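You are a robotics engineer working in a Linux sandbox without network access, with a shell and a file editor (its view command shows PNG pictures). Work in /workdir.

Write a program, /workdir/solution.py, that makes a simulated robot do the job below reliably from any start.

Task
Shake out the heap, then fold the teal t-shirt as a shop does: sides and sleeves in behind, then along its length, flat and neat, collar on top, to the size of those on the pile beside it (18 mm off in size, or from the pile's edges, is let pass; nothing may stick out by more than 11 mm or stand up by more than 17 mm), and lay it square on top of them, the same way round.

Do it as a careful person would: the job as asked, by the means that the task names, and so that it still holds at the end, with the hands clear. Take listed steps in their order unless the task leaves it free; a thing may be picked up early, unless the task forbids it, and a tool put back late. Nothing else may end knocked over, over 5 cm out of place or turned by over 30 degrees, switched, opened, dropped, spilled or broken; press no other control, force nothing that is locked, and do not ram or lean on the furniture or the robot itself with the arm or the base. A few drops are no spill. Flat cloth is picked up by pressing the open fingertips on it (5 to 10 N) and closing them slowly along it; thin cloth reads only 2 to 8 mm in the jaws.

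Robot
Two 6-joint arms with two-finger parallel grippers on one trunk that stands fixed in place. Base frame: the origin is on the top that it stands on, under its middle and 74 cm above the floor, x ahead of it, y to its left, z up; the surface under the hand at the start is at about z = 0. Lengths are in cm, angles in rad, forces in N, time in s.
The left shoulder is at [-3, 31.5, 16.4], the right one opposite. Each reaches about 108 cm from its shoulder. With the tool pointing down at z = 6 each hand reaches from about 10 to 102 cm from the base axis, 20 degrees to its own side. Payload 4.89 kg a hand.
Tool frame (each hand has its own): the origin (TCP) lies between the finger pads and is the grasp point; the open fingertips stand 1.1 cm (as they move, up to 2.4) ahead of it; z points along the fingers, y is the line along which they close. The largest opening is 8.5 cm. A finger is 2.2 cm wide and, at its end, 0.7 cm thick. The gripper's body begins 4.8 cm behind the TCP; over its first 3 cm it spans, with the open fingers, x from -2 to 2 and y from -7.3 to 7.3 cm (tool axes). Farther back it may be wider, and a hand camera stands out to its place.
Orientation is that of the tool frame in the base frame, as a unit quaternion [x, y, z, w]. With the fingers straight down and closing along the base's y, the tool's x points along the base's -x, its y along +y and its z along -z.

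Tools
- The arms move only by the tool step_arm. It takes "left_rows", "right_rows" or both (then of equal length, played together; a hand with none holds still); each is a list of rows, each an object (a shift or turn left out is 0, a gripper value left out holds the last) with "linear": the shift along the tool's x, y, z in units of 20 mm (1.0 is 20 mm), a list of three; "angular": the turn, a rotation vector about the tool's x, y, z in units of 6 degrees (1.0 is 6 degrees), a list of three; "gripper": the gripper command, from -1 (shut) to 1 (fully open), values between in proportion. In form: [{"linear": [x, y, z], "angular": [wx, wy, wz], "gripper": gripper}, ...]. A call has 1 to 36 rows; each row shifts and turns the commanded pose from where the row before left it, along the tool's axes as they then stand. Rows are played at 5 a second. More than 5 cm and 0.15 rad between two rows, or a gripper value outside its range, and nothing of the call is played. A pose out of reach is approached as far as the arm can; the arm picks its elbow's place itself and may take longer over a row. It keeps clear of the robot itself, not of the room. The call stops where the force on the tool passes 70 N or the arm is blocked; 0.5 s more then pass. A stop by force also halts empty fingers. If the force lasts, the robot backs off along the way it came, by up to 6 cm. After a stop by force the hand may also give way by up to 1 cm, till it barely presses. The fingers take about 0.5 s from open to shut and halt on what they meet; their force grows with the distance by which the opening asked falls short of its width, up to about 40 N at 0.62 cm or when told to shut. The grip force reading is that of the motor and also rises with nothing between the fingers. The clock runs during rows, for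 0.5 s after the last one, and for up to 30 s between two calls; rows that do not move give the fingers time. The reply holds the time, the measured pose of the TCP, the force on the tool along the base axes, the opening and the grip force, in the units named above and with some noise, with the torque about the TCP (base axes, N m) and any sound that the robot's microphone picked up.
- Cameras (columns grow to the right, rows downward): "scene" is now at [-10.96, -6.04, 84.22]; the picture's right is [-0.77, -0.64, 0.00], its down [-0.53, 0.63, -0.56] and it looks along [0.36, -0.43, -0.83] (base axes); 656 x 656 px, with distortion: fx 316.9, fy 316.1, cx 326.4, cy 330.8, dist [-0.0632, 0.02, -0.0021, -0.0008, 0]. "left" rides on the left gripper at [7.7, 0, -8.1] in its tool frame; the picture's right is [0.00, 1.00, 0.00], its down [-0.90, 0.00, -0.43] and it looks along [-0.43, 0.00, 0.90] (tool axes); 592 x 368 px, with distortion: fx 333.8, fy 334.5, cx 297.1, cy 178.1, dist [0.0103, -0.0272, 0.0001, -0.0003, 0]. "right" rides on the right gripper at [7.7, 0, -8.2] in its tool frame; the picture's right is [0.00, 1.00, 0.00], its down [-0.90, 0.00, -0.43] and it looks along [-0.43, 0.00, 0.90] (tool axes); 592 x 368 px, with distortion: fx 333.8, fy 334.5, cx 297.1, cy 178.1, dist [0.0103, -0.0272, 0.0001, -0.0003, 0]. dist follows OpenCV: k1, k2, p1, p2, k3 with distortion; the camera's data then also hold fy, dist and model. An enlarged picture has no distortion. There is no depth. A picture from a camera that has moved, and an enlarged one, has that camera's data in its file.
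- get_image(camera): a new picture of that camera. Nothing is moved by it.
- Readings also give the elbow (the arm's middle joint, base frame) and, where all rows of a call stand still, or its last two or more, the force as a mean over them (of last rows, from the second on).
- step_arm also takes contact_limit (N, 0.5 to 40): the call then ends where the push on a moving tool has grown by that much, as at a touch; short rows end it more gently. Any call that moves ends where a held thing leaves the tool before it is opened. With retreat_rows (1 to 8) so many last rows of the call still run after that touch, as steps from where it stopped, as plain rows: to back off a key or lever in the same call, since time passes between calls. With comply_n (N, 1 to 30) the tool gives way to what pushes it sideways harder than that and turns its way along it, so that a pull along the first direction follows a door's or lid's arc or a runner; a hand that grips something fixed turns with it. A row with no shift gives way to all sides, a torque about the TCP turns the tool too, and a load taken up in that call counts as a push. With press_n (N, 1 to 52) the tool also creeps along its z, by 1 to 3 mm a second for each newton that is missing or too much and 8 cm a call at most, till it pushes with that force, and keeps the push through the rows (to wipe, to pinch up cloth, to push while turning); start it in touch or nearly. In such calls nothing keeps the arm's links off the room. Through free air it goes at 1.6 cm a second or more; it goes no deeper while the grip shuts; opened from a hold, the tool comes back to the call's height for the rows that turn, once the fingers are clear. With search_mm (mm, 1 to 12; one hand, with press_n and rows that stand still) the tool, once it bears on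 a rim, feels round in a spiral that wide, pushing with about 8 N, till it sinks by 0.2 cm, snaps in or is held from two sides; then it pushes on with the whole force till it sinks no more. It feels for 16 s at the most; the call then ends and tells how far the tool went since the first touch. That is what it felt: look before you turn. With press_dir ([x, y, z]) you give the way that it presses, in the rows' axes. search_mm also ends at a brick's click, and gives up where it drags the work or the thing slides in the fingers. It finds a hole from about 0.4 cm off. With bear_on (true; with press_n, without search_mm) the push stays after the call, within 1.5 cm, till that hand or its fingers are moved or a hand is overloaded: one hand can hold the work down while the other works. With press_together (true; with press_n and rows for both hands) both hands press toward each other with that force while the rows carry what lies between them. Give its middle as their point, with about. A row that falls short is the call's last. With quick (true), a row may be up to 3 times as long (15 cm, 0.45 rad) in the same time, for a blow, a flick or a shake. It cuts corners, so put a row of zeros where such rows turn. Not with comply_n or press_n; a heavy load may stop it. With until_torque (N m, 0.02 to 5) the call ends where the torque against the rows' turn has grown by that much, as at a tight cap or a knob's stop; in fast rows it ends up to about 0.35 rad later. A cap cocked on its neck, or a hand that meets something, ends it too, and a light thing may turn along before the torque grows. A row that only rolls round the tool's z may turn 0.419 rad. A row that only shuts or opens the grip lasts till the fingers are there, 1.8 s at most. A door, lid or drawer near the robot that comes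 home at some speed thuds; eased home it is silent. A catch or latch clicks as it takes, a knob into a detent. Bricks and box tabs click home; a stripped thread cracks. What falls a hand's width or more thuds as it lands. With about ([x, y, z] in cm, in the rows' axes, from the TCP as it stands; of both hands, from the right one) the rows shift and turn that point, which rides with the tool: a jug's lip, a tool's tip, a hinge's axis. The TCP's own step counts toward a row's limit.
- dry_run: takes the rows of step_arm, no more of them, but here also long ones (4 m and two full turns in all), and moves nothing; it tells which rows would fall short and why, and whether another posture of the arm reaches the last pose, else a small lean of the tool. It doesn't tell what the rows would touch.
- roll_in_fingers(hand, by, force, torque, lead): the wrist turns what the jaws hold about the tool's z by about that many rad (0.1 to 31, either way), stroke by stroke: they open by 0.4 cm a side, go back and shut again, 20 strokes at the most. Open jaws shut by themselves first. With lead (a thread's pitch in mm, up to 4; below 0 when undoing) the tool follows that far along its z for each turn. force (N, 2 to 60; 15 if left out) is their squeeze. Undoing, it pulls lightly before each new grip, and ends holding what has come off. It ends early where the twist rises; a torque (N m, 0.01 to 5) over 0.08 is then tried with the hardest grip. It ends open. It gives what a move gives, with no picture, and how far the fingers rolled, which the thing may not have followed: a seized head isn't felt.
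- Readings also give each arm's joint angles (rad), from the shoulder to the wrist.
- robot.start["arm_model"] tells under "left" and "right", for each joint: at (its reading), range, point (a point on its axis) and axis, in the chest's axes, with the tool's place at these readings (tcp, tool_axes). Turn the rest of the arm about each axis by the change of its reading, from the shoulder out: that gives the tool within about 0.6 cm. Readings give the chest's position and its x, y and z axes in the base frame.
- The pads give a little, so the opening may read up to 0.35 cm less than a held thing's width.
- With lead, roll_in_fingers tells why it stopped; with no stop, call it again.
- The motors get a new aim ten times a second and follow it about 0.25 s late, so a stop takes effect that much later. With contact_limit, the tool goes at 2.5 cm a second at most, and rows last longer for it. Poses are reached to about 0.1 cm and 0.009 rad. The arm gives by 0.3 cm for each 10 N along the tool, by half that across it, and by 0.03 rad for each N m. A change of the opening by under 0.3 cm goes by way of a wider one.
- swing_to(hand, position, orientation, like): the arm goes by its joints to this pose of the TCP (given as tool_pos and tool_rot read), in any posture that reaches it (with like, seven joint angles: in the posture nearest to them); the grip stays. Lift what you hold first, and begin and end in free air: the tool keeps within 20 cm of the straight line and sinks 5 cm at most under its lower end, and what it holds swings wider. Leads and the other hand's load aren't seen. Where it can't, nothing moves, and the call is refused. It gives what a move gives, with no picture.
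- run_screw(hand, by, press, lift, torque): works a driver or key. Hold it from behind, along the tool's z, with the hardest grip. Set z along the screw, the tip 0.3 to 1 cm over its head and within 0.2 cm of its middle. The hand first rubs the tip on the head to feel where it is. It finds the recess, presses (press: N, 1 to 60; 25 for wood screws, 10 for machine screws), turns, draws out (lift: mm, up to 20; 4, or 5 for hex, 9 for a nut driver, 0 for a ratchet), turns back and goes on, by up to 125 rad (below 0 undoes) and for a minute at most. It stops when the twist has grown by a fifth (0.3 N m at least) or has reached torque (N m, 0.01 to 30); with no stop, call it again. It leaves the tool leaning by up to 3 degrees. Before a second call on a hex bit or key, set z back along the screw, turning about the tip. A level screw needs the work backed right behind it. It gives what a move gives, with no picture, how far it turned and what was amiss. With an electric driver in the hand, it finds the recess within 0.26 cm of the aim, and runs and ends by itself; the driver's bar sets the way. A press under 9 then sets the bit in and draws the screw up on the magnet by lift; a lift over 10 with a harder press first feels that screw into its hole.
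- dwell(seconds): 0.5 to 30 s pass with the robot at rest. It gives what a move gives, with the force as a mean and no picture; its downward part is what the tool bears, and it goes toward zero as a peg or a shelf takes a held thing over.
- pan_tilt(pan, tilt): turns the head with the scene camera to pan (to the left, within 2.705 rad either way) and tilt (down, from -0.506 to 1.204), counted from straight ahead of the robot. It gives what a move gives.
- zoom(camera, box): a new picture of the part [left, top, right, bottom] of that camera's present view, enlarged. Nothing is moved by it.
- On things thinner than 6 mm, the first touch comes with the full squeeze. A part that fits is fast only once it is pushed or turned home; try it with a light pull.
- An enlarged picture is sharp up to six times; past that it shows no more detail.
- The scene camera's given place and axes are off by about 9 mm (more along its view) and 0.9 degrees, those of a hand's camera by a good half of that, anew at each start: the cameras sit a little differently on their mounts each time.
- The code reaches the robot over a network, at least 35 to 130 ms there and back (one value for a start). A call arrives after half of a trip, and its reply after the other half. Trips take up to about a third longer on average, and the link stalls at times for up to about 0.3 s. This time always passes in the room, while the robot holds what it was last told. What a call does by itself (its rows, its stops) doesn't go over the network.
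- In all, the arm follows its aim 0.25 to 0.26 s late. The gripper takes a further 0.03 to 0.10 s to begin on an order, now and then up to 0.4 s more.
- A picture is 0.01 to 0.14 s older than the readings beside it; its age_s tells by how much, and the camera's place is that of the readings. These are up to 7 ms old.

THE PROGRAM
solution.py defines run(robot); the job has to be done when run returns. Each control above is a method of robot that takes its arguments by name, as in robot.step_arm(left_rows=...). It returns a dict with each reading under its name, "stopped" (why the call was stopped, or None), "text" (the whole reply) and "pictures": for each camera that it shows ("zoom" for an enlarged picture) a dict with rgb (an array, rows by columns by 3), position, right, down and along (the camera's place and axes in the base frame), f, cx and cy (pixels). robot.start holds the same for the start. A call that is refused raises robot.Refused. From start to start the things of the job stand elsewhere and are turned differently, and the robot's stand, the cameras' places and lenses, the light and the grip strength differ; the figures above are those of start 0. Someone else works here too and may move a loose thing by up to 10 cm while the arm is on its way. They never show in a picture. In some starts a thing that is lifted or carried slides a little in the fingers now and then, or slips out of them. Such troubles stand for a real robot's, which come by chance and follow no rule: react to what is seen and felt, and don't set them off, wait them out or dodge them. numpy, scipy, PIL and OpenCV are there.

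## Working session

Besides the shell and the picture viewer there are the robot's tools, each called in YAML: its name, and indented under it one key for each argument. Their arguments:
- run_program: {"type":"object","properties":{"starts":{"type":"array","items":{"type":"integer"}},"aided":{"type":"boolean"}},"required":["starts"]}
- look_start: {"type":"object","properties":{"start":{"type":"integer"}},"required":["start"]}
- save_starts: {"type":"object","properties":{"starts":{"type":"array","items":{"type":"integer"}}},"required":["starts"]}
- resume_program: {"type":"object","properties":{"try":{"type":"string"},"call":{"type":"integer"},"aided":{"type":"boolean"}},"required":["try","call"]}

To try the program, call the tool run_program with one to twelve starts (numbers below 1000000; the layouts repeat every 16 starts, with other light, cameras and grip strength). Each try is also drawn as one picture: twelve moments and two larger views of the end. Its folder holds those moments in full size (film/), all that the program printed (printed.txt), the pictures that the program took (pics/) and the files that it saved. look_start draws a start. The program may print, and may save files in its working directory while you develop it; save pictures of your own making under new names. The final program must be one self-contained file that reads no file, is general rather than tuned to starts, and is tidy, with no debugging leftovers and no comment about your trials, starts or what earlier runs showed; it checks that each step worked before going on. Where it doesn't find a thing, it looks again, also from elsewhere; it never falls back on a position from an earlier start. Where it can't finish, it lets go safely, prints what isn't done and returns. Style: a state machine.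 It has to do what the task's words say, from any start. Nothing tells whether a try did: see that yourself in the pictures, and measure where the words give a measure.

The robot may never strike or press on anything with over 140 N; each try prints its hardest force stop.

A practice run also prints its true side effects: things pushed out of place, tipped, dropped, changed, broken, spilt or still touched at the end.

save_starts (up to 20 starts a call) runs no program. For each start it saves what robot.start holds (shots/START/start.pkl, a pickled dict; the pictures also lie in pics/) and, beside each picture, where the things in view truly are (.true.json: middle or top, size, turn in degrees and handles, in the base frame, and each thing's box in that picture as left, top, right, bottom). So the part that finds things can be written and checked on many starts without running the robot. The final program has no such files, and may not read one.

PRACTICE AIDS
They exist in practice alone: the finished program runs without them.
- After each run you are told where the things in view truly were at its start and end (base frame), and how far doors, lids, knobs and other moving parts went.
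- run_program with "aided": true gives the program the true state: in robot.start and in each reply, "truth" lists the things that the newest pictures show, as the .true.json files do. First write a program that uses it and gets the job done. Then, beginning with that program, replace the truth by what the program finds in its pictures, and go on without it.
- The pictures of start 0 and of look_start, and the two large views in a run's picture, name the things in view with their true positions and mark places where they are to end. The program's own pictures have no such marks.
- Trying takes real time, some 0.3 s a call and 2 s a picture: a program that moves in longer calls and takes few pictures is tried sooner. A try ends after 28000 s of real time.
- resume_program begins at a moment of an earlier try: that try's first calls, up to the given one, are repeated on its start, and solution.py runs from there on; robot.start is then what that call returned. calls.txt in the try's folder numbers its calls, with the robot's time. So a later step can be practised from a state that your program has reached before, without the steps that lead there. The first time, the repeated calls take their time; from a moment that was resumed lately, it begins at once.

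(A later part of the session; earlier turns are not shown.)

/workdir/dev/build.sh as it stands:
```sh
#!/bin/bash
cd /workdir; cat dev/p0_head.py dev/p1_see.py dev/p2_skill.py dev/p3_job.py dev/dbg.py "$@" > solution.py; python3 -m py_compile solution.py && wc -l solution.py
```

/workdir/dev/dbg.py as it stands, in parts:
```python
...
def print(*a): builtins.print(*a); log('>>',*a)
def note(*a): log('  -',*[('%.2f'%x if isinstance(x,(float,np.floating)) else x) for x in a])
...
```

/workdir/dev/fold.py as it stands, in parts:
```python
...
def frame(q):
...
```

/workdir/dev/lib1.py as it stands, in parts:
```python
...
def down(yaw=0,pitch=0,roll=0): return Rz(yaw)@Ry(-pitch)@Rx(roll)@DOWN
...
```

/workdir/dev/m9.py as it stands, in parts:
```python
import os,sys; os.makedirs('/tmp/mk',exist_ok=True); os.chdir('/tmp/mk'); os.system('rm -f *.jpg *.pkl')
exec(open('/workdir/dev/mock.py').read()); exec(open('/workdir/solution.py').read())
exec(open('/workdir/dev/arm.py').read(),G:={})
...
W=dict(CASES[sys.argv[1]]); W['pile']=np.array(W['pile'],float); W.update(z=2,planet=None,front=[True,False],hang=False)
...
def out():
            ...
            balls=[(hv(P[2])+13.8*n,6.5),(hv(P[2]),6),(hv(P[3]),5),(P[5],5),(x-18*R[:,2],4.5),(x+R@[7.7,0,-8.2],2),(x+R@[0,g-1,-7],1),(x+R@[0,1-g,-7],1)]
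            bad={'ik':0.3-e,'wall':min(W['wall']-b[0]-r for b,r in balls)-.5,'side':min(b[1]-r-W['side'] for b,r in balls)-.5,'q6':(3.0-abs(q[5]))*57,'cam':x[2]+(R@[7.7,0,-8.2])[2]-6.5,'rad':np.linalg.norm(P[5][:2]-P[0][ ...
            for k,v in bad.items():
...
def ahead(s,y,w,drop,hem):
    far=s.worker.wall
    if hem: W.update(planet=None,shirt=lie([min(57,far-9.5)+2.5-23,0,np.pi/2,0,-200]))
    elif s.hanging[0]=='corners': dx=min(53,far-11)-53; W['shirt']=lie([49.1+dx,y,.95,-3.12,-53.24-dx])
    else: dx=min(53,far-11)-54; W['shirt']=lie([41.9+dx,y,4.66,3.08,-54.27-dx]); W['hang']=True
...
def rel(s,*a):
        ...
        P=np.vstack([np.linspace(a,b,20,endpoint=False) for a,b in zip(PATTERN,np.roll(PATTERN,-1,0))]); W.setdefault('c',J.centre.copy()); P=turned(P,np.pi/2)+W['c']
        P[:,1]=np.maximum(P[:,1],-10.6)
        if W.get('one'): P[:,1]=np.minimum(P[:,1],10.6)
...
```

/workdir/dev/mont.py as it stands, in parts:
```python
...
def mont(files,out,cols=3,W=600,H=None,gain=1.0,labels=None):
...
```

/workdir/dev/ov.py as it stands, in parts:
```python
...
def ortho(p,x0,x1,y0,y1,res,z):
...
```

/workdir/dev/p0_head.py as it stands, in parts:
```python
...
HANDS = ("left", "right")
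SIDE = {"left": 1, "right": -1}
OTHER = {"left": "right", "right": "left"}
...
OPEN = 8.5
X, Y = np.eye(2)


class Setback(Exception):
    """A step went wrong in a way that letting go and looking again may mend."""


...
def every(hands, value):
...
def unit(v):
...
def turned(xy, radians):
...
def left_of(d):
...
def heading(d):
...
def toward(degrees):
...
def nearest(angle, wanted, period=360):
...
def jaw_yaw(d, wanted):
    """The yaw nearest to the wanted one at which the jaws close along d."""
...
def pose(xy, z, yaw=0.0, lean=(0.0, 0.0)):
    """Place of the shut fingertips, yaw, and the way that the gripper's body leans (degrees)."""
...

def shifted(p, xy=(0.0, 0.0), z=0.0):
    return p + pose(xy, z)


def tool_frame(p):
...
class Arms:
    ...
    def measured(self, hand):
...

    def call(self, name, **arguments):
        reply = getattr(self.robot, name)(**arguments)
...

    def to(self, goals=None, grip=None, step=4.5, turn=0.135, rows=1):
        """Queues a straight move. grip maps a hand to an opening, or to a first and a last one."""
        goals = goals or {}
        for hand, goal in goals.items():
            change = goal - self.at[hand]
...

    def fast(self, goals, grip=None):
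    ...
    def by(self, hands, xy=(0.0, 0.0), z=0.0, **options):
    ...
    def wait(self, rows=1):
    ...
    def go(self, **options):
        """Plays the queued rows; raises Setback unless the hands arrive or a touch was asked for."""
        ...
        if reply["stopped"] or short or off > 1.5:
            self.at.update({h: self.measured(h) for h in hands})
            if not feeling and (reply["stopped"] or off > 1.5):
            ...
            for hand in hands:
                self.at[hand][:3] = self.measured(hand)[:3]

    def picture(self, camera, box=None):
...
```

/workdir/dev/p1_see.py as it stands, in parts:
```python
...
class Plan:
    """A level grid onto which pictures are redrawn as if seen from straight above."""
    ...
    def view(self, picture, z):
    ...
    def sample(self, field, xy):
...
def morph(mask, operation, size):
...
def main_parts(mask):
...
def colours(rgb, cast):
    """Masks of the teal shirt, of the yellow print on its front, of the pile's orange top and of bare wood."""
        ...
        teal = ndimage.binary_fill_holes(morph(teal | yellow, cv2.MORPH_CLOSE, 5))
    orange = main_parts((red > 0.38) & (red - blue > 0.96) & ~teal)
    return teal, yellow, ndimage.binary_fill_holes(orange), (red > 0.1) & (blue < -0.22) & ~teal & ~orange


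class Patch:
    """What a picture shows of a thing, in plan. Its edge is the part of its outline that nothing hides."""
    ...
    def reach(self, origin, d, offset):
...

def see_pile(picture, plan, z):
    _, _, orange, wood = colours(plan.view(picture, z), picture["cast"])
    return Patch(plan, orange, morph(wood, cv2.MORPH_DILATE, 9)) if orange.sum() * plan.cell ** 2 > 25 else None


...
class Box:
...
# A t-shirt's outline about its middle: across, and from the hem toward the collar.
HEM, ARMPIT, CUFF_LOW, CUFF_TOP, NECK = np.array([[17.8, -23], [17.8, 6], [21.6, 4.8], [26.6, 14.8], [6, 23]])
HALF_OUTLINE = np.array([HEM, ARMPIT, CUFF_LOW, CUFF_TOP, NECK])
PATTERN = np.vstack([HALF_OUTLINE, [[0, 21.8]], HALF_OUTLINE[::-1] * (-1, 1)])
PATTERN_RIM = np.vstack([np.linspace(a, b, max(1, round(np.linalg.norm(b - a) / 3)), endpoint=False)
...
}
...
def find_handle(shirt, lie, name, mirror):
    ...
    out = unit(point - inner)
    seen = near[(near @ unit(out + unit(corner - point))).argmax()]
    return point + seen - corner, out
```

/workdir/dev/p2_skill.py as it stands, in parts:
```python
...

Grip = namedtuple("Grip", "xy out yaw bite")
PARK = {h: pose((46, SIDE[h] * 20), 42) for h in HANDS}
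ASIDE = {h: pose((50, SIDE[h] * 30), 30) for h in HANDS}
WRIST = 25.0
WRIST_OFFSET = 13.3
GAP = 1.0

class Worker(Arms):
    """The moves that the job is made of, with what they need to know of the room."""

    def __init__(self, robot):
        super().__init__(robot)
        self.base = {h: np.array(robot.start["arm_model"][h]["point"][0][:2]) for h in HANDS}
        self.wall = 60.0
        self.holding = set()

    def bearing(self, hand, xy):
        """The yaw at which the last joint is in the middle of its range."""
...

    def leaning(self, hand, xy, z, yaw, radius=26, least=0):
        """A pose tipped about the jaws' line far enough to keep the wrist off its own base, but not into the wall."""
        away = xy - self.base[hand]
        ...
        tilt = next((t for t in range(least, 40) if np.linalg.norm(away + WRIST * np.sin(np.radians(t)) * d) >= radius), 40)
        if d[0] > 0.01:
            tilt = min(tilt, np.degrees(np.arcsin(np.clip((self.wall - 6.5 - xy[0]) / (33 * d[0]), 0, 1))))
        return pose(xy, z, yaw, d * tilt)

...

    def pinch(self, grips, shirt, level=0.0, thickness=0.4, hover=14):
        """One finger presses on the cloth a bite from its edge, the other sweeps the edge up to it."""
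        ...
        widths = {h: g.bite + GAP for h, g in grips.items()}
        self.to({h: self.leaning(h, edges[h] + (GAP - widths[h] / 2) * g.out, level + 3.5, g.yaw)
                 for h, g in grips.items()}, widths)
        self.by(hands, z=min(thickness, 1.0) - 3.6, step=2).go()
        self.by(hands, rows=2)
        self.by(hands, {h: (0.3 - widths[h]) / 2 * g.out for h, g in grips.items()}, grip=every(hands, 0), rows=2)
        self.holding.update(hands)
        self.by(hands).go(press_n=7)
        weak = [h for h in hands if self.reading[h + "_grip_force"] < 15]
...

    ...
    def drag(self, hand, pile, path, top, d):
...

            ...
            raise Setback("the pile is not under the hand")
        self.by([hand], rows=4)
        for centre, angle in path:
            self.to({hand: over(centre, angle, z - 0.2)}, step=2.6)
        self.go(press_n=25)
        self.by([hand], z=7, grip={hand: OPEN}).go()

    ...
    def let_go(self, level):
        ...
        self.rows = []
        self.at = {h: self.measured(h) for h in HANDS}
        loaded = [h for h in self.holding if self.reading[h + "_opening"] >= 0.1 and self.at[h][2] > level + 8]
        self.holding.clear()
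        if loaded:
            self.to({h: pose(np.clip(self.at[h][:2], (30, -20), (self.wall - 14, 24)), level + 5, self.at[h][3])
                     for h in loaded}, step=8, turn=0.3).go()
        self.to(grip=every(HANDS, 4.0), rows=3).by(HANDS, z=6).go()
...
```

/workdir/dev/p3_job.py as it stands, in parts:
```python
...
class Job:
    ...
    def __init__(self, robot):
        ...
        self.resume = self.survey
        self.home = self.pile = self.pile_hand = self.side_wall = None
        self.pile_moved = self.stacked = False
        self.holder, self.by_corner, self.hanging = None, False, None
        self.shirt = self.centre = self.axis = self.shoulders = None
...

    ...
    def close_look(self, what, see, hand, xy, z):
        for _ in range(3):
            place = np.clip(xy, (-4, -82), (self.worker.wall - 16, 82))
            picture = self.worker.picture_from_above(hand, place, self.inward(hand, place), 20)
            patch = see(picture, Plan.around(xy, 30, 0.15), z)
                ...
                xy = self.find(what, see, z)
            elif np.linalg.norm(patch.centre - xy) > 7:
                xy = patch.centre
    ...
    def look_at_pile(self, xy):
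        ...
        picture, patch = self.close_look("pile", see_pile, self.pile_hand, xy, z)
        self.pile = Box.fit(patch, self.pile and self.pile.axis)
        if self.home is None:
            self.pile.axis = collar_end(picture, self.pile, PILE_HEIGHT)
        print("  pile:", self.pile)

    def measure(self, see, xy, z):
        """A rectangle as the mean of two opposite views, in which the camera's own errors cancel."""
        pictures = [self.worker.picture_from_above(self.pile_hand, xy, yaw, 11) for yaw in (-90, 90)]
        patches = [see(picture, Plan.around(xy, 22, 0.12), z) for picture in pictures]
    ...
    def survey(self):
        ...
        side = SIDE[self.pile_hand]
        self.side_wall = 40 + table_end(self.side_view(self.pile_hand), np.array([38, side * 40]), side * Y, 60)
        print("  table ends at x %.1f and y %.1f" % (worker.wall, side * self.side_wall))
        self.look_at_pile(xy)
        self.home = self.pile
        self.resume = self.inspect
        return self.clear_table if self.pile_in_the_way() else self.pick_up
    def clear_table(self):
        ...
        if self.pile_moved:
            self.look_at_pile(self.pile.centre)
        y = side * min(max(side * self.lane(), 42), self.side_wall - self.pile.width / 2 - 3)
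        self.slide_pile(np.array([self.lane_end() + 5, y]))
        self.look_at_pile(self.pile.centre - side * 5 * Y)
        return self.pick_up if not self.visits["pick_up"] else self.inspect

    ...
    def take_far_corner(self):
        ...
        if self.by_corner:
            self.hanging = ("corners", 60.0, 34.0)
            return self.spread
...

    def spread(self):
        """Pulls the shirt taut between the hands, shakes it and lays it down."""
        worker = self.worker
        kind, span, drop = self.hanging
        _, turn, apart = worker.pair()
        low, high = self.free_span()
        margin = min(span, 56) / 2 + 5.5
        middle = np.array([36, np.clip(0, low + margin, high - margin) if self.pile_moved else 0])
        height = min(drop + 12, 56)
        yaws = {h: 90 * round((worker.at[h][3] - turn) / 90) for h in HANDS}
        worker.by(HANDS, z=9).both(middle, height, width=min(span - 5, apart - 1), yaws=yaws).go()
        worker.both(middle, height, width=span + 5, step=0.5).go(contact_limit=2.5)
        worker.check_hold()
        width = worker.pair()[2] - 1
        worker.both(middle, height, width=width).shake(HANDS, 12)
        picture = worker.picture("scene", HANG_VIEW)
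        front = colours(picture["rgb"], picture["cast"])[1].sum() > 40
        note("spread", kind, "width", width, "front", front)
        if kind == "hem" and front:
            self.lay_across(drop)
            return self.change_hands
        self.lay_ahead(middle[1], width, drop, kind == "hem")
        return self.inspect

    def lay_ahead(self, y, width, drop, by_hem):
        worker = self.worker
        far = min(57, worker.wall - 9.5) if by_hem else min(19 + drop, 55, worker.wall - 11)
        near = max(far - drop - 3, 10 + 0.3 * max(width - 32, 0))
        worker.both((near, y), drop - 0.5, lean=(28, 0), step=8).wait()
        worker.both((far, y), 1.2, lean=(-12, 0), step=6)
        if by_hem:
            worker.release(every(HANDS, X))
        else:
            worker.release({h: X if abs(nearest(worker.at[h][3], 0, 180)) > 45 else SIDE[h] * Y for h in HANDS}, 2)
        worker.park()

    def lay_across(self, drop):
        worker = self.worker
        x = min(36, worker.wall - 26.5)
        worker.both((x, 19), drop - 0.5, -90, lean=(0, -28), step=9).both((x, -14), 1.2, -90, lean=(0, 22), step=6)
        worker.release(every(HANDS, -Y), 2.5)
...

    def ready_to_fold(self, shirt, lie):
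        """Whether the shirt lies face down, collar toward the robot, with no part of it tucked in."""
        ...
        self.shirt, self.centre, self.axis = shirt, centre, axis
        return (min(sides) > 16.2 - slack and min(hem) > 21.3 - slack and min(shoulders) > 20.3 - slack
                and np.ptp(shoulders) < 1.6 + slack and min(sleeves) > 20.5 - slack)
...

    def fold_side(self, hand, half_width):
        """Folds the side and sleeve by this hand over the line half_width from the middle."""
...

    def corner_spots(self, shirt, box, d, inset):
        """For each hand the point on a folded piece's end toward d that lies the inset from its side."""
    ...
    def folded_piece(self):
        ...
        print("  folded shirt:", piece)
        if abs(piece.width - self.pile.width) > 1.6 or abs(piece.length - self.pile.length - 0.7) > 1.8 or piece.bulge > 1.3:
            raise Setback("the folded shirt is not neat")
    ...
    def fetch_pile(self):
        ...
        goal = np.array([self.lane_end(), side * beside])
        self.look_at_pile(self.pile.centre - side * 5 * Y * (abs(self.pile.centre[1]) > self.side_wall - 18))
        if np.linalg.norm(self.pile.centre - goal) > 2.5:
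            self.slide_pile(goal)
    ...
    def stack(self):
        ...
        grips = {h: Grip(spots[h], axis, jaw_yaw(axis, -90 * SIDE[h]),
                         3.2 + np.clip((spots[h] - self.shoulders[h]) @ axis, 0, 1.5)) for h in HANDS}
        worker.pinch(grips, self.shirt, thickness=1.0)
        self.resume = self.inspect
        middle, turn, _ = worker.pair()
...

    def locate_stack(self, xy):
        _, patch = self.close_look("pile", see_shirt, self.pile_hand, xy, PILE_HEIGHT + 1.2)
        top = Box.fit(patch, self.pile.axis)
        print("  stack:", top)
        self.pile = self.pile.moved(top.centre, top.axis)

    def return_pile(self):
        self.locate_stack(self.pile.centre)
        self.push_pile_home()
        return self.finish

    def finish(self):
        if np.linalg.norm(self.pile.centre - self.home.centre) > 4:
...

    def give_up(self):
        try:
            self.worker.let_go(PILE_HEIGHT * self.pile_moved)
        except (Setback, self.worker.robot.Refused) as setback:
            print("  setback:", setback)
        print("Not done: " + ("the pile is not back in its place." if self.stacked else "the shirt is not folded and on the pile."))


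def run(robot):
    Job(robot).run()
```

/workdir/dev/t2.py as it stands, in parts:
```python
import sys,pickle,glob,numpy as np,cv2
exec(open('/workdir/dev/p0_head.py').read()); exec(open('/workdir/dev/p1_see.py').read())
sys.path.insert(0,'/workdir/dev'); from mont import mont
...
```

View /workdir/pics/a.png

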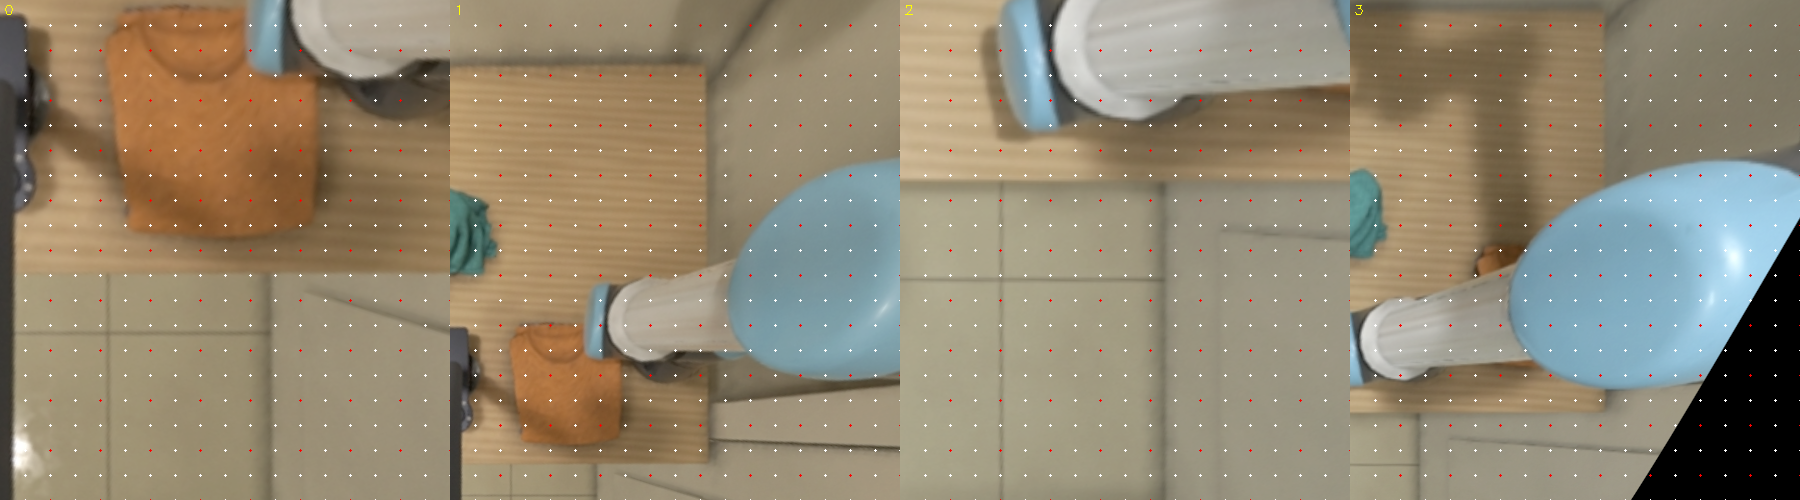

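```bash
cd /workdir; cp -r dev dev_019; python3 - <<'E'
import re
def sub(f,a,b,n=1):
    s=open(f).read(); assert s.count(a)>=1,(f,a); open(f,'w').write(s.replace(a,b) if n==0 else s.replace(a,b,n))
sub('dev/p1_see.py','np.array([[17.8, -23], [17.8, 6], [21.6, 4.8], [26.6, 14.8], [6, 23]])','np.array([[17.6, -23.9], [17.6, 5.4], [21.4, 4.6], [26.6, 14.2], [5.8, 24.2]])')
sub('dev/p1_see.py','[[0, 21.8]]','[[0, 23.5]]')
sub('dev/p1_see.py','''def see_pile(picture, plan, z):
    _, _, orange, wood = colours(plan.view(picture, z), picture["cast"])
    return Patch(plan, orange, morph(wood, cv2.MORPH_DILATE, 9)) if orange.sum() * plan.cell ** 2 > 25 else None
''','''def see_pile(picture, plan, z):
    _, _, orange, wood = colours(plan.view(picture, z), picture["cast"])
    return Patch(plan, orange, morph(wood, cv2.MORPH_DILATE, 13)) if orange.sum() * plan.cell ** 2 > 25 else None
''')
sub('dev/p1_see.py','''    orange = main_parts((red > 0.38) & (red - blue > 0.96) & ~teal)
''','''    orange = (red > 0.38) & (red - blue > 0.96) & ~teal
    if orange.any():
        orange = main_parts(orange & (red > np.percentile(red[orange], 70) - 0.14))
''')
E
cat > dev/t4.py <<'E'
import sys,pickle,glob; F=sys.argv[1:]; sys.argv=sys.argv[:1]; sys.path.insert(0,'/workdir/dev'); from ov import *
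TABLE = Plan((2, -48), (70, 48), 0.25); ims=[]; L=[]; res=0.24
px=lambda xy:np.round(np.c_[(36-xy[:,1])/res,(68-xy[:,0])/res]).astype(np.int32)
for f in F:
    p=pickle.load(open(f,'rb')); s=see_shirt(p,TABLE); im=ortho(p,4,68,-36,36,res,0.5)
    (a,fl),(b,fo)=fit_lies(s)
    l=fl if a<max(0.45,b) else fo
    P=np.vstack([np.linspace(u,v,20,endpoint=False) for u,v in zip(PATTERN,np.roll(PATTERN,-1,0))])
    cv2.polylines(im,[px(laid(l,P)[0])],True,(0,255,255) if l is fl else (255,0,255),1)
    for n in('hem','cuff'):
        for m in(1,-1):
            h=find_handle(s,l,n,m)
            if h: cv2.circle(im,tuple(px(h[0][None])[0]),4,(0,0,255) if n=='hem' else (255,0,0),-1)
    if 'find_hem' in globals():
        h=find_hem(s)
        if h: cv2.polylines(im,[px(np.array([q[0] for q in h]))],False,(255,255,255),3)
    ims.append(im); L.append('%s %.2f %.2f'%(f.split('start')[-1][:6],a,b))
mont(ims,'pics/a.png',6,300,labels=L)
E
python3 dev/t4.py runs/019_start{0,5,6,12}/*inspect_s.pkl
```

```text
(no output)
```

View /workdir/pics/a.png

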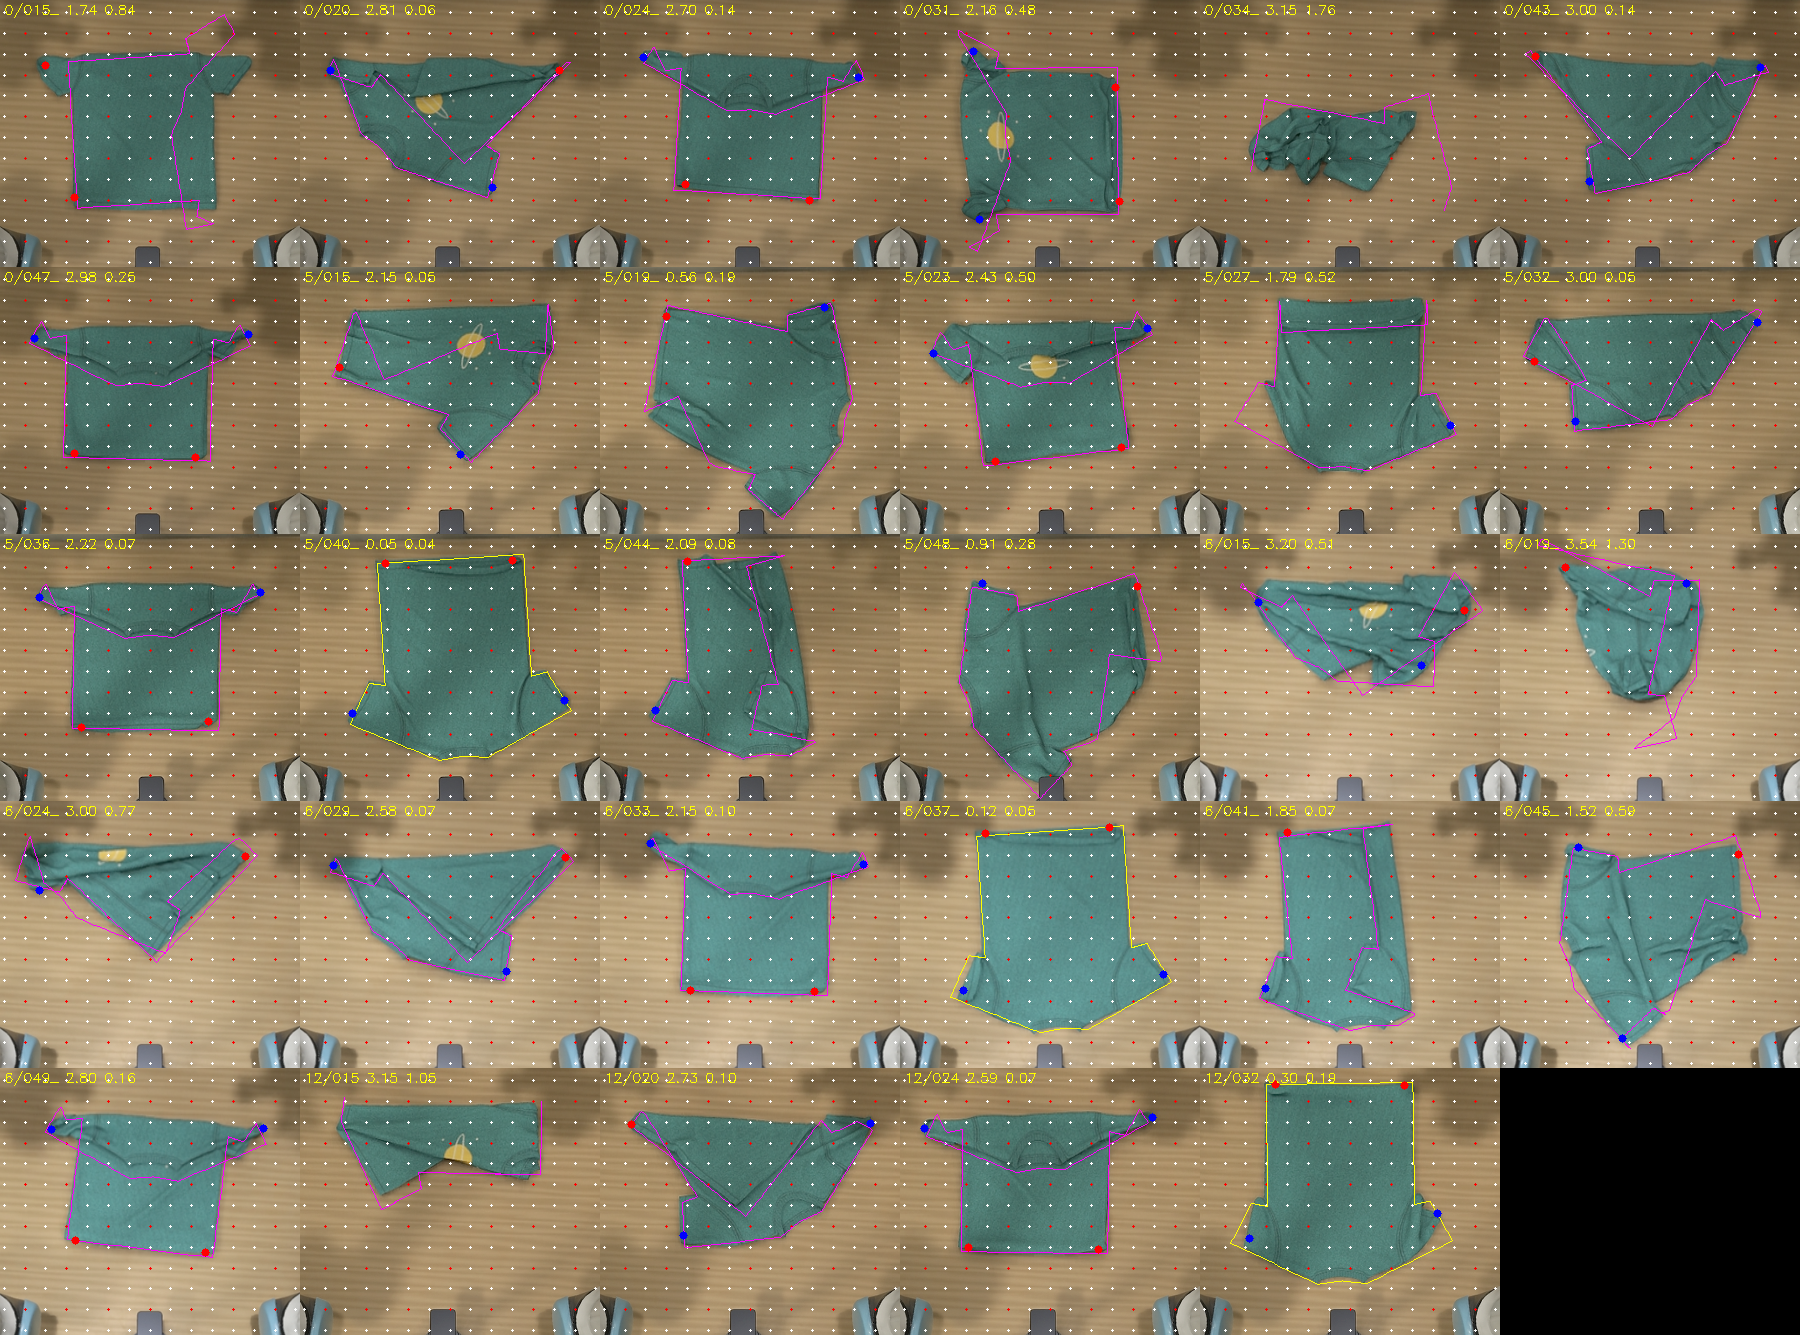

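```bash
cd /workdir; cat > dev/sub.py <<'E'
def sub(f,a,b):
    f='/workdir/dev/'+{'0':'p0_head.py','1':'p1_see.py','2':'p2_skill.py','3':'p3_job.py'}.get(f,f)
    s=open(f).read(); assert s.count(a)==1,(f,s.count(a),a); open(f,'w').write(s.replace(a,b))
def between(f,a,b,new):
    f='/workdir/dev/'+{'0':'p0_head.py','1':'p1_see.py','2':'p2_skill.py','3':'p3_job.py'}.get(f,f)
    s=open(f).read(); assert s.count(a)==1,(f,s.count(a),a); i=s.index(a); j=s.index(b,i+1) if b else len(s); open(f,'w').write(s[:i]+new+s[j:])
E
python3 - <<'E'
import sys; sys.path.insert(0,'dev'); from sub import *
# ---- motion
sub('0','''X, Y = np.eye(2)
''','''X, Y = np.eye(2)
# The arm: height of its shoulder, lengths of its links, and the way from the fingertips to the wrist.
SHOULDER, UPPER_ARM, FOREARM, WRIST_LINK, WRIST_OFFSET, WRIST = 16.3, 42.5, 39.2, 10.0, 13.3, 25.0
# Knuckles, camera and wrist as balls in the tool frame.
BULGES = np.array([[0, 6, -7, 1], [0, -6, -7, 1], [7.7, 0, -8.2, 2.5], [0, 0, -23, 6], [0, 0, -28, 5]])
''')
sub('0','''def shifted(p, xy=(0.0, 0.0), z=0.0):
    return p + pose(xy, z)
''','''def shifted(p, xy=(0.0, 0.0), z=0.0, lean=(0.0, 0.0)):
    return p + pose(xy, z, 0, lean)
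''')
sub('0','''        self.at = {h: self.measured(h) for h in HANDS}
        self.cast = {}
''','''        self.at = {h: self.measured(h) for h in HANDS}
        self.base = {h: np.array(robot.start["arm_model"][h]["point"][0][:2]) for h in HANDS}
        self.wall = 60.0
        self.side_wall = every(HANDS, 200.0)
        self.cast = {}
''')
sub('0','''    def call(self, name''','''    def unloaded(self, hand):
        """The measured pose less what the arm gives under its load."""
        p, force = self.measured(hand), np.array(self.reading[hand + "_force"])
        along = tool_frame(p)[1][:, 2]
        p[:3] -= 0.015 * (force + along * (along @ force))
        return p

    def bearing(self, hand, xy):
        """The heading of the arm's plane, which is also the yaw at which the last joint is in mid range."""
        away = xy - self.base[hand]
        return heading(away) + SIDE[hand] * np.degrees(np.arcsin(min(1, WRIST_OFFSET / np.linalg.norm(away))))

    def elbow(self, hand, wrist, up):
        plane = toward(self.bearing(hand, wrist[:2]))
        joint = wrist - WRIST_LINK * unit(np.cross([*left_of(plane), 0], up))
        out, high = (joint[:2] - self.base[hand]) @ plane, joint[2] - SHOULDER
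        far = np.hypot(out, high)
        bend = np.arccos(np.clip((UPPER_ARM ** 2 + far ** 2 - FOREARM ** 2) / (2 * UPPER_ARM * far), -1, 1))
        return self.base[hand] + plane * UPPER_ARM * np.cos(np.arctan2(high, out) + bend)

    def off_walls(self, hand, p):
        """The pose leaned ahead or back by as little as keeps the elbow and the gripper off the walls."""
        def trespass(lean):
            place, axes = tool_frame(shifted(p, lean=(lean, 0)))
            balls = place + BULGES[:, :3] @ axes.T
            elbow = self.elbow(hand, p[:3] - WRIST * axes[:, 2], -axes[:, 2])
            return max(0, (balls[:, 0] + BULGES[:, 3]).max() - self.wall - 0.8, (BULGES[:, 3] + 2 - balls[:, 2]).max(),
                       SIDE[hand] * elbow[1] + 6 - self.side_wall[hand])

        if not trespass(0):
            return p
        return shifted(p, lean=(min(range(-30, 61, 2), key=lambda lean: trespass(lean) + 0.01 * abs(lean)), 0))

    def call(self, name''')
sub('0','''        goals = goals or {}
''','''        goals = {h: self.off_walls(h, goal) for h, goal in (goals or {}).items()}
''')
sub('0','self.at.update({h: self.measured(h) for h in hands})','self.at.update({h: self.unloaded(h) for h in hands})')
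sub('0','self.at[hand][:3] = self.measured(hand)[:3]','self.at[hand][:3] = self.unloaded(hand)[:3]')
# ---- seeing
sub('1','''    seen = near[(near @ unit(out + unit(corner - point))).argmax()]
    return point + seen - corner, out
''','''    point = point + near[(near @ unit(out + unit(corner - point))).argmax()] - corner
    ahead = near[abs((near - point) @ left_of(out)) < 0.8]
    return point + out * ((ahead - point) @ out).max(initial=0), out


def find_hem(shirt):
    """Handles at an end of the outline that is as wide and as square as a hem; None if there is no such end."""
    rim = np.array([(0, u) for u in range(-15, 16, 3)] + [(-v, s * HEM[0]) for s in (1, -1) for v in range(3, 22, 3)])
    ends = []
    for angle in range(0, 360, 2):
        along, across = turned(shirt.outline, -np.radians(angle)).T
        near = across[along > along.max() - 8]
        middle = np.array([along.max() - 0.4, (near.max() + near.min()) / 2])
        misfit = abs(shirt.plan.sample(shirt.outside, turned(middle + rim, np.radians(angle)))).mean()
        ends.append((misfit, angle, turned(middle, np.radians(angle))))
    misfit, angle, middle = min(ends, key=lambda end: end[0])
    out = toward(angle)
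    if misfit < 0.7:
        return [(shirt.reach(middle, out, s * HANDLES["hem"][1][0] * left_of(out)), out) for s in (1, -1)]
    return None
''')
# ---- skills
sub('2','Grip = namedtuple("Grip", "xy out yaw bite")','Grip = namedtuple("Grip", "xy out yaw bite lean", defaults=[(0, 0)])')
sub('2','''WRIST = 25.0
WRIST_OFFSET = 13.3
''','')
between('2','''        self.base = {h''','''    def leaning''','''        self.holding = set()

''')
sub('2','"""The moves that the job is made of, with what they need to know of the room."""','"""The moves that the job is made of."""')
sub('2','''        if d[0] > 0.01:
            tilt = min(tilt, np.degrees(np.arcsin(np.clip((self.wall - 6.5 - xy[0]) / (33 * d[0]), 0, 1))))
''','')
sub('2','off its own base, but not into the wall."""','off its own base."""')
sub('2','level=0.0, thickness=0.4, hover=14):','level=0.0, thickness=0.4, hover=14, press=7):')
sub('2','''        self.to({h: self.leaning(h, edges[h] + (GAP - widths[h] / 2) * g.out, level + 3.5, g.yaw)
                 for h, g in grips.items()}, widths)
        self.by(hands, z=min(thickness, 1.0) - 3.6, step=2).go()
        self.by(hands, rows=2)
''','''        for z, step in ((level + 3.5, 4.5), (level + min(thickness, 1.0) - 0.1, 2)):
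            self.to({h: shifted(self.leaning(h, edges[h] + (GAP - widths[h] / 2) * g.out, z, g.yaw), lean=g.lean)
                     for h, g in grips.items()}, widths, step)
        self.go()
        self.by(hands, rows=1 + press // 5)
''')
sub('2','self.by(hands).go(press_n=7)','self.by(hands).go(press_n=press)')
sub('2','''        self.by([hand], rows=4)
''','''        self.by([hand], rows=9)
''')
sub('2','self.go(press_n=25)','self.go(press_n=30)')
sub('2','self.at = {h: self.measured(h) for h in HANDS}','self.at = {h: self.unloaded(h) for h in HANDS}')
# ---- job
sub('3','self.home = self.pile = self.pile_hand = self.side_wall = None','self.home = self.pile = self.pile_hand = None')
sub('3','self.holder, self.by_corner, self.hanging = None, False, None','self.holder, self.by_corner, self.hung_by, self.span = None, False, None, None')
sub('3','''            elif np.linalg.norm(patch.centre - xy) > 7:''','''            elif np.linalg.norm(patch.centre - xy) > 4:''')
sub('3','''        for _ in range(3):
            place = np.clip''','''        for _ in range(4):
            place = np.clip''')
sub('3','''        self.pile = Box.fit(patch, self.pile and self.pile.axis)
        if self.home is None:
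            self.pile.axis = collar_end(picture, self.pile, PILE_HEIGHT)
        print("  pile:", self.pile)
''','''        pile = Box.fit(patch, self.pile and self.pile.axis)
        if self.pile is None:
            pile.axis = collar_end(picture, pile, PILE_HEIGHT)
        print("  pile:", pile)
        self.pile = pile
        if not self.pile_moved:
            self.home = pile
''')
sub('3','''        self.side_wall = 40 + table_end(self.side_view(self.pile_hand), np.array([38, side * 40]), side * Y, 60)
        print("  table ends at x %.1f and y %.1f" % (worker.wall, side * self.side_wall))
        self.look_at_pile(xy)
        self.home = self.pile
''','''        end = 40 + table_end(self.side_view(self.pile_hand), np.array([38, side * 40]), side * Y, 60)
        worker.side_wall[self.pile_hand] = end
        print("  table ends at x %.1f and y %.1f" % (worker.wall, side * end))
        self.look_at_pile(xy)
''')
sub('3','self.side_wall - self.pile.width / 2 - 3)','self.worker.side_wall[self.pile_hand] - self.pile.width / 2 - 3)')
sub('3','''        self.look_at_pile(self.pile.centre - side * 5 * Y)
''','''        self.look_at_pile(self.pile.centre)
''')
sub('3','''        self.look_at_pile(self.pile.centre - side * 5 * Y * (abs(self.pile.centre[1]) > self.side_wall - 18))
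''','''        self.look_at_pile(self.pile.centre)
''')
sub('3','''            place = np.clip(xy, (-4, -82), (self.worker.wall - 16, 82))
''','''            room = min(82, self.worker.side_wall[hand] - 17)
            place = np.clip(xy, (-4, -room), (self.worker.wall - 16, room))
''')
sub('3','''self.hanging = ("corners", 60.0, 34.0)''','''self.hung_by, self.span = "corners", 60.0''')
between('3','''    def spread(self):''','''    def ready_to_fold''','''    def spread(self):
        """Pulls the shirt taut between the hands, shakes it and lays it down."""
        worker, span = self.worker, self.span
        _, turn, apart = worker.pair()
        low, high = self.free_span()
        margin = min(span, 56) / 2 + 5.5
        middle = np.array([36, np.clip(0, low + margin, high - margin) if self.pile_moved else 0])
        height = 57 if span < 45 else 49
        yaws = {h: 90 * round((worker.at[h][3] - turn) / 90) for h in HANDS}
        worker.by(HANDS, z=9).both(middle, height, width=min(span - 5, apart - 1), yaws=yaws).go()
        worker.both(middle, height, width=span + 5, step=0.5).go(contact_limit=2.5)
        worker.check_hold()
        width = worker.pair()[2] - 1
        worker.both(middle, height, width=width).shake(HANDS, 12)
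        drop = np.interp(width, (40, 50, 60), (47.5, 38, 33))
        by_hem = self.hung_by == "hem" and abs(width - span - 1) < 3.5
        picture = worker.picture("scene", HANG_VIEW)
        front = colours(picture["rgb"], picture["cast"])[1].sum() > 40
        note("spread", self.hung_by, "width", width, "front", front)
        if by_hem and front:
            self.lay_across(drop)
            return self.change_hands
        self.lay_ahead(middle[1], width, drop, by_hem)
        return self.inspect

    def lay_ahead(self, y, width, drop, by_hem):
        """Lets the lower edge touch down near the robot, then lays the rest away from it."""
        worker = self.worker
        far = min(58, worker.wall - 9) if by_hem else min(19 + drop, 56, worker.wall - 10)
        near = max(far - drop - 2, 9.5 + 0.3 * max(width - 33, 0))
        worker.both((near, y), drop + 3, lean=(28, 0), step=4.8).wait().both((near, y), drop, lean=(28, 0))
        worker.both((far, y), 1.2, lean=(-12, 0), step=6)
        if by_hem:
            worker.release(every(HANDS, X))
        else:
            worker.release({h: X if abs(nearest(worker.at[h][3], 0, 180)) > 45 else SIDE[h] * Y for h in HANDS}, 2)
        worker.park()

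    def lay_across(self, drop):
        worker = self.worker
        x = min(36, worker.wall - 26.5)
        worker.both((x, 22), drop + 3, -90, lean=(0, -28), step=9).wait(2).both((x, 22), drop, -90, lean=(0, -28))
        worker.both((x, -16), 1.2, -90, lean=(0, 22), step=6)
        worker.release(every(HANDS, -Y), 2.5)
        worker.park()

    def change_hands(self):
        """The hem lies crosswise; taken with the hands exchanged, the shirt hangs with its back to the robot."""
        shirt = self.overview()
        hem = find_hem(shirt)
        if hem and hem[0][1][1] < -0.8 and self.take_pair(shirt, PAIRS[0], *sorted(hem, key=lambda spot: spot[0][0])):
            return self.spread
        return self.inspect

    def inspect(self):
        """Sees how the shirt lies, and either starts folding or chooses where to take it next."""
        self.resume = self.inspect
        shirt = see_shirt(self.worker.picture("scene", OVERVIEW), TABLE)
        if shirt is None or shirt.shown < 0.75 or shirt.area < 550:
            return self.pick_up
        if self.pile_in_the_way():
            return self.clear_table if self.pile.beyond(shirt.points).min() > 1 else self.pick_up
        (flat_misfit, flat), (misfit, lie) = fit_lies(shirt)
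        print("  misfit flat %.2f, folded once %.2f" % (flat_misfit, misfit))
        if flat_misfit < 0.45:
            misfit, lie = flat_misfit, flat
            if self.ready_to_fold(shirt, flat):
                return self.fold_first_side
        if misfit < 0.6:
            handles = {key: find_handle(shirt, lie, *key) for pair in PAIRS for key in pair}
        else:
            handles = dict(zip(PAIRS[0], find_hem(shirt) or ()))
        for pair in PAIRS:
            if pair[0][0] != self.hung_by and all(handles.get(key) for key in pair):
                left, right = sorted((handles[key] for key in pair), key=lambda spot: -spot[0][1])
                if self.take_pair(shirt, pair, left, right) or self.take_pair(shirt, pair, right, left):
                    return self.spread
        spots = [handle for handle in handles.values() if handle]
        if misfit < 0.6 and not spots:
            normal = turned(X, lie[3])
            self.holder = self.take_one(shirt, [(shirt.reach(shirt.centre, -normal, 0 * X), -normal)], 3.0)
            self.by_corner = False
            return self.shake_out
        away = 180 + self.random.uniform(-50, 50)
        spots += [shirt.tip(toward(away + more)) for more in (0, 45, -45, 90, -90)]
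        self.holder, self.by_corner = self.take_one(shirt, spots, 3.0), True
        return self.shake_out

    def take_pair(self, shirt, pair, left, right):
        """Pinches two handles, if the hands can get at them this way round."""
        worker = self.worker
        turn = nearest(90 - heading(left[0] - right[0]), 0)
        grips = {h: worker.grip_for(h, *spot, later=turn) for h, spot in zip(HANDS, (left, right))}
        if abs(turn) > 115 or not all(worker.can_pinch(h, g) and self.pile.beyond(g.xy) > 3 for h, g in grips.items()):
            return False
        a, b = (HANDLES[name][1] * (mirror, 1) for name, mirror in pair)
        self.hung_by, self.span = pair[0][0], np.linalg.norm(a - b)
        worker.pinch(grips, shirt)
        return True

''')
sub('3','min(hem) > 21.3 - slack and min(shoulders) > 20.3 - slack','min(hem) > 22.7 - slack and min(shoulders) > 21.7 - slack')
between('3','''    def fold_side(self''','''    def corner_spots''','''    def fold_side(self, hand):
        """Folds in the side and sleeve by this hand, drawing the sleeve on until the fold is seen to be in place."""
        worker, shirt, centre, axis, other = self.worker, self.shirt, self.centre, self.axis, OTHER[hand]
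        out, line = -SIDE[hand] * left_of(axis), self.pile.width / 2 + 0.7
        offsets = shirt.outline - centre
        sleeve = max((offsets @ axis)[(offsets @ (out + 0.3 * axis)).argmax()] - 1.8, 9)
        grips = {hand: Grip(shirt.reach(centre, out, -20 * axis), out, jaw_yaw(out, 0), 2.5),
                 other: Grip(shirt.reach(centre, out, sleeve * axis), out, jaw_yaw(out, 180 * SIDE[hand]), 2.5)}
        edges = worker.pinch(grips, shirt)
        ends = {h: edges[h] + out * (g.bite - 2 * ((g.xy - centre) @ out - line - 0.3)) for h, g in grips.items()}
        worker.arc(ends, {hand: 1.2, other: 1.4 if hand == "right" else 2.2}, 10)
        worker.go()
        held = self.overview(0.8)
        excess = np.percentile([(held.reach(centre, out, v * axis) - centre) @ out for v in range(6, 17, 2)], 60) - line
        note("excess", excess)
        worker.by([other], -out * np.clip(2 * excess, 0, 7), step=2.5)
        worker.release(every(HANDS, -out))
        worker.fast({h: pose(worker.at[h][:2] + (12 * (h != hand), 12 * SIDE[h]), 28, g.yaw / 2) for h, g in grips.items()})
        worker.park()
        self.shirt = self.overview(0.8)
        return out, line

    def fold_first_side(self):
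        out, line = self.fold_side("right")
        distance, slope, bulge = self.shirt.side(self.centre, out, self.axis, (-21, 19))
        print("  first fold %.1f from its line, slope %.3f, bulge %.1f" % (distance - line, slope, bulge))
        if abs(distance - line) > 1.5 or abs(slope) > 0.075 or bulge > 1.0:
            raise Setback("the first side is not folded cleanly")
        self.centre, self.axis = self.centre + out * (distance - line), unit(self.axis + slope * out)
        return self.fold_second_side

    def fold_second_side(self):
        out, line = self.fold_side("left")
        note("second", line, *[np.array(self.shirt.side(self.centre, s * out, self.axis, (-21, 19))).round(3).tolist() for s in (1, -1)])
        strip = Box.fit(self.shirt, self.axis)
        print("  strip:", strip)
        if abs(strip.width - self.pile.width - 0.5) > 1.5 or strip.bulge > 1.2 or strip.length < 44:
            raise Setback("the sides are not folded cleanly")
        return self.fold_length

''')
sub('3','abs(piece.width - self.pile.width) > 1.6 or abs(piece.length - self.pile.length - 0.7) > 1.8','abs(piece.width - self.pile.width - 0.5) > 1.6 or abs(piece.length - self.pile.length - 0.9) > 1.8')
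sub('3','''                         3.2 + np.clip((spots[h] - self.shoulders[h]) @ axis, 0, 1.5)) for h in HANDS}
        worker.pinch(grips, self.shirt, thickness=1.0)
''','''                         3.4 + np.clip((spots[h] - self.shoulders[h]) @ axis, 0, 1.5), 10 * axis + 5 * SIDE[h] * Y)
                 for h in HANDS}
        worker.pinch(grips, self.shirt, thickness=1.0, press=16)
''')
between('3','''    def locate_stack''','''    def finish''','''    def locate_stack(self, xy):
        see, z = (see_shirt, PILE_HEIGHT + 1.2) if self.stacked else (see_pile, PILE_HEIGHT - 1)
        top = Box.fit(self.close_look("pile", see, self.pile_hand, xy, z)[1], self.pile.axis)
        print("  pile:", top)
        self.pile = self.pile.moved(top.centre, top.axis)

    def return_pile(self):
        self.locate_stack(self.pile.centre)
        self.push_pile_home()
        return self.finish

''')
between('3','''    def give_up''','''def run(robot)''','''    def give_up(self):
        """Lets go, and puts the pile back if it can."""
        try:
            self.worker.let_go(PILE_HEIGHT * self.pile_moved)
            if self.pile_moved and not self.stacked:
                self.return_pile()
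                self.worker.park()
        except (Setback, self.worker.robot.Refused) as setback:
            print("  setback:", setback)
        print("Not done: " + ("the pile is not back in its place." if self.stacked else "the shirt is not folded and on the pile."))


''')
sub('m9.py',"s.hanging[0]=='corners'","s.hung_by=='corners'")
sub('m9.py',"lie([min(57,far-9.5)+2.5-23,","lie([min(58,far-9)+3.5-23.9,")
sub('m9.py',"'wall':min(W['wall']-b[0]-r for b,r in balls)-.5,'side':min(b[1]-r-W['side'] for b,r in balls)-.5","'wall':min(W['wall']+2-b[0]-r for b,r in balls)-.5,'side':min(b[1]-r-W['side']+2 for b,r in balls)-1.5")
sub('m9.py',"P[:,1]=np.maximum(P[:,1],-10.6)","P[:,1]=np.maximum(P[:,1],-11)")
E
dev/build.sh; python3 dev/t4.py runs/019_start{0,5,6,12}/*inspect_s.pkl runs/019_start{0,12}/028_overview_s.pkl 2>&1 | tail -3; for c in a b; do (python3 dev/m9.py $c > /tmp/m$c.txt 2>&1); echo == $c; grep -E "XX|setback|Error|Done|done" /tmp/m$c.txt | cut -c1-150 | head -50; done
```

```text
1336 solution.py
== a
>> Done: the folded shirt lies on the pile, and the pile is in its place.
== b
XX survey right side -7.9 [ 44. -49.  39.]
XX survey right self -0.5 ('fing', 'upper') [ -0. -24.  30.]
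XX survey right self -0.9 ('fing', 'upper') [ -0. -24.  30.]
>>   setback: no clear view of the pile
XX survey right self -1.0 ('fing', 'upper') [ -0. -25.  33.]
XX survey right rad -0.4 [ -0. -25.  35.]
XX survey right self -0.6 ('fing', 'upper') [ -0. -24.  30.]
XX survey right self -0.9 ('fing', 'upper') [ -0. -24.  30.]
>>   setback: no clear view of the pile
XX survey right self -1.0 ('fing', 'upper') [ -0. -24.  33.]
XX survey right rad -0.3 [ -0. -25.  35.]
>> Not done: the shirt is not folded and on the pile.
```

```bash
cd /workdir; python3 - <<'E'
import sys; sys.path.insert(0,'dev'); from sub import *
between('2','''    def picture_from_above''','''    def aim''','''    def picture_from_above(self, hand, xy, yaw, tilt):
        """Looks down on a place, or back at it from farther ahead where the arm would be cramped."""
        d = toward(yaw)
        for more in range(0, 41, 2):
            place = pose(xy + 2 * d + 0.55 * more * X, 30, yaw, tilt * d + more * X)
            wrist = place[:2] + WRIST * np.sin(np.radians(place[4:]))
            if np.linalg.norm(wrist - self.base[hand]) > 32 and self.off_walls(hand, place) is place:
                break
        self.fast({hand: place}, {hand: OPEN}).go()
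        return self.picture(hand)

''')
E
dev/build.sh; for c in b c; do (python3 dev/m9.py $c > /tmp/m$c.txt 2>&1) & done; wait; for c in b c; do echo == $c; grep -E "XX|setback|Error|Done|done|pile:" /tmp/m$c.txt | cut -c1-150 | head -50; done
```

```text
1341 solution.py
== b
  - spread cuff width 50.30 front #77 rXX lay_ahead left rad -0.9 [16. 28. 43.]
>>   setback: the shirt is not under the hand
>>   pile: 21.0 x 23.7 at (40.0, -38.2) heading 0, bulge 0.0
XX push right side -16.4 [ 41. -53.  17.]
XX push right side -5.3 [ 41. -36.  16.]
XX push right side -3.3 [ 41. -34.  19.]
>>   pile: 21.0 x 23.6 at (40.1, -22.0) heading 0, bulge 0.0
>>   setback: the shirt is not where it was laid
>> Not done: the shirt is not folded and on the pile.
== c
  - spread cuff width 50.30 front #77 rXX lay_ahead left rad -0.9 [16. 28. 43.]
>>   setback: the shirt is not under the hand
>>   pile: 21.0 x 23.7 at (40.0, -38.2) heading 0, bulge 0.0
XX push right side -16.4 [ 41. -53.  17.]
XX push right side -5.3 [ 41. -36.  16.]
XX push right side -3.3 [ 41. -34.  19.]
>>   pile: 21.0 x 23.6 at (40.1, -22.0) heading 0, bulge 0.0
>>   setback: the shirt is not where it was laid
>> Not done: the shirt is not folded and on the pile.
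>>   pile: 21.1 x 23.8 at (11.0, -76.0) heading -17, bulge 0.0
>>   pile: 20.9 x 23.8 at (38.0, -24.3) heading 0, bulge 0.0
>>   on the pile: 21.1 x 24.3 at (38.0, -24.3) heading -0, bulge -0.0
>>   pile: 21.0 x 24.3 at (38.0, -76.0) heading 0, bulge 0.0
>>   pile: 21.1 x 24.3 at (12.0, -76.9) heading -0, bulge 0.1
>> Done: the folded shirt lies on the pile, and the pile is in its place.
```

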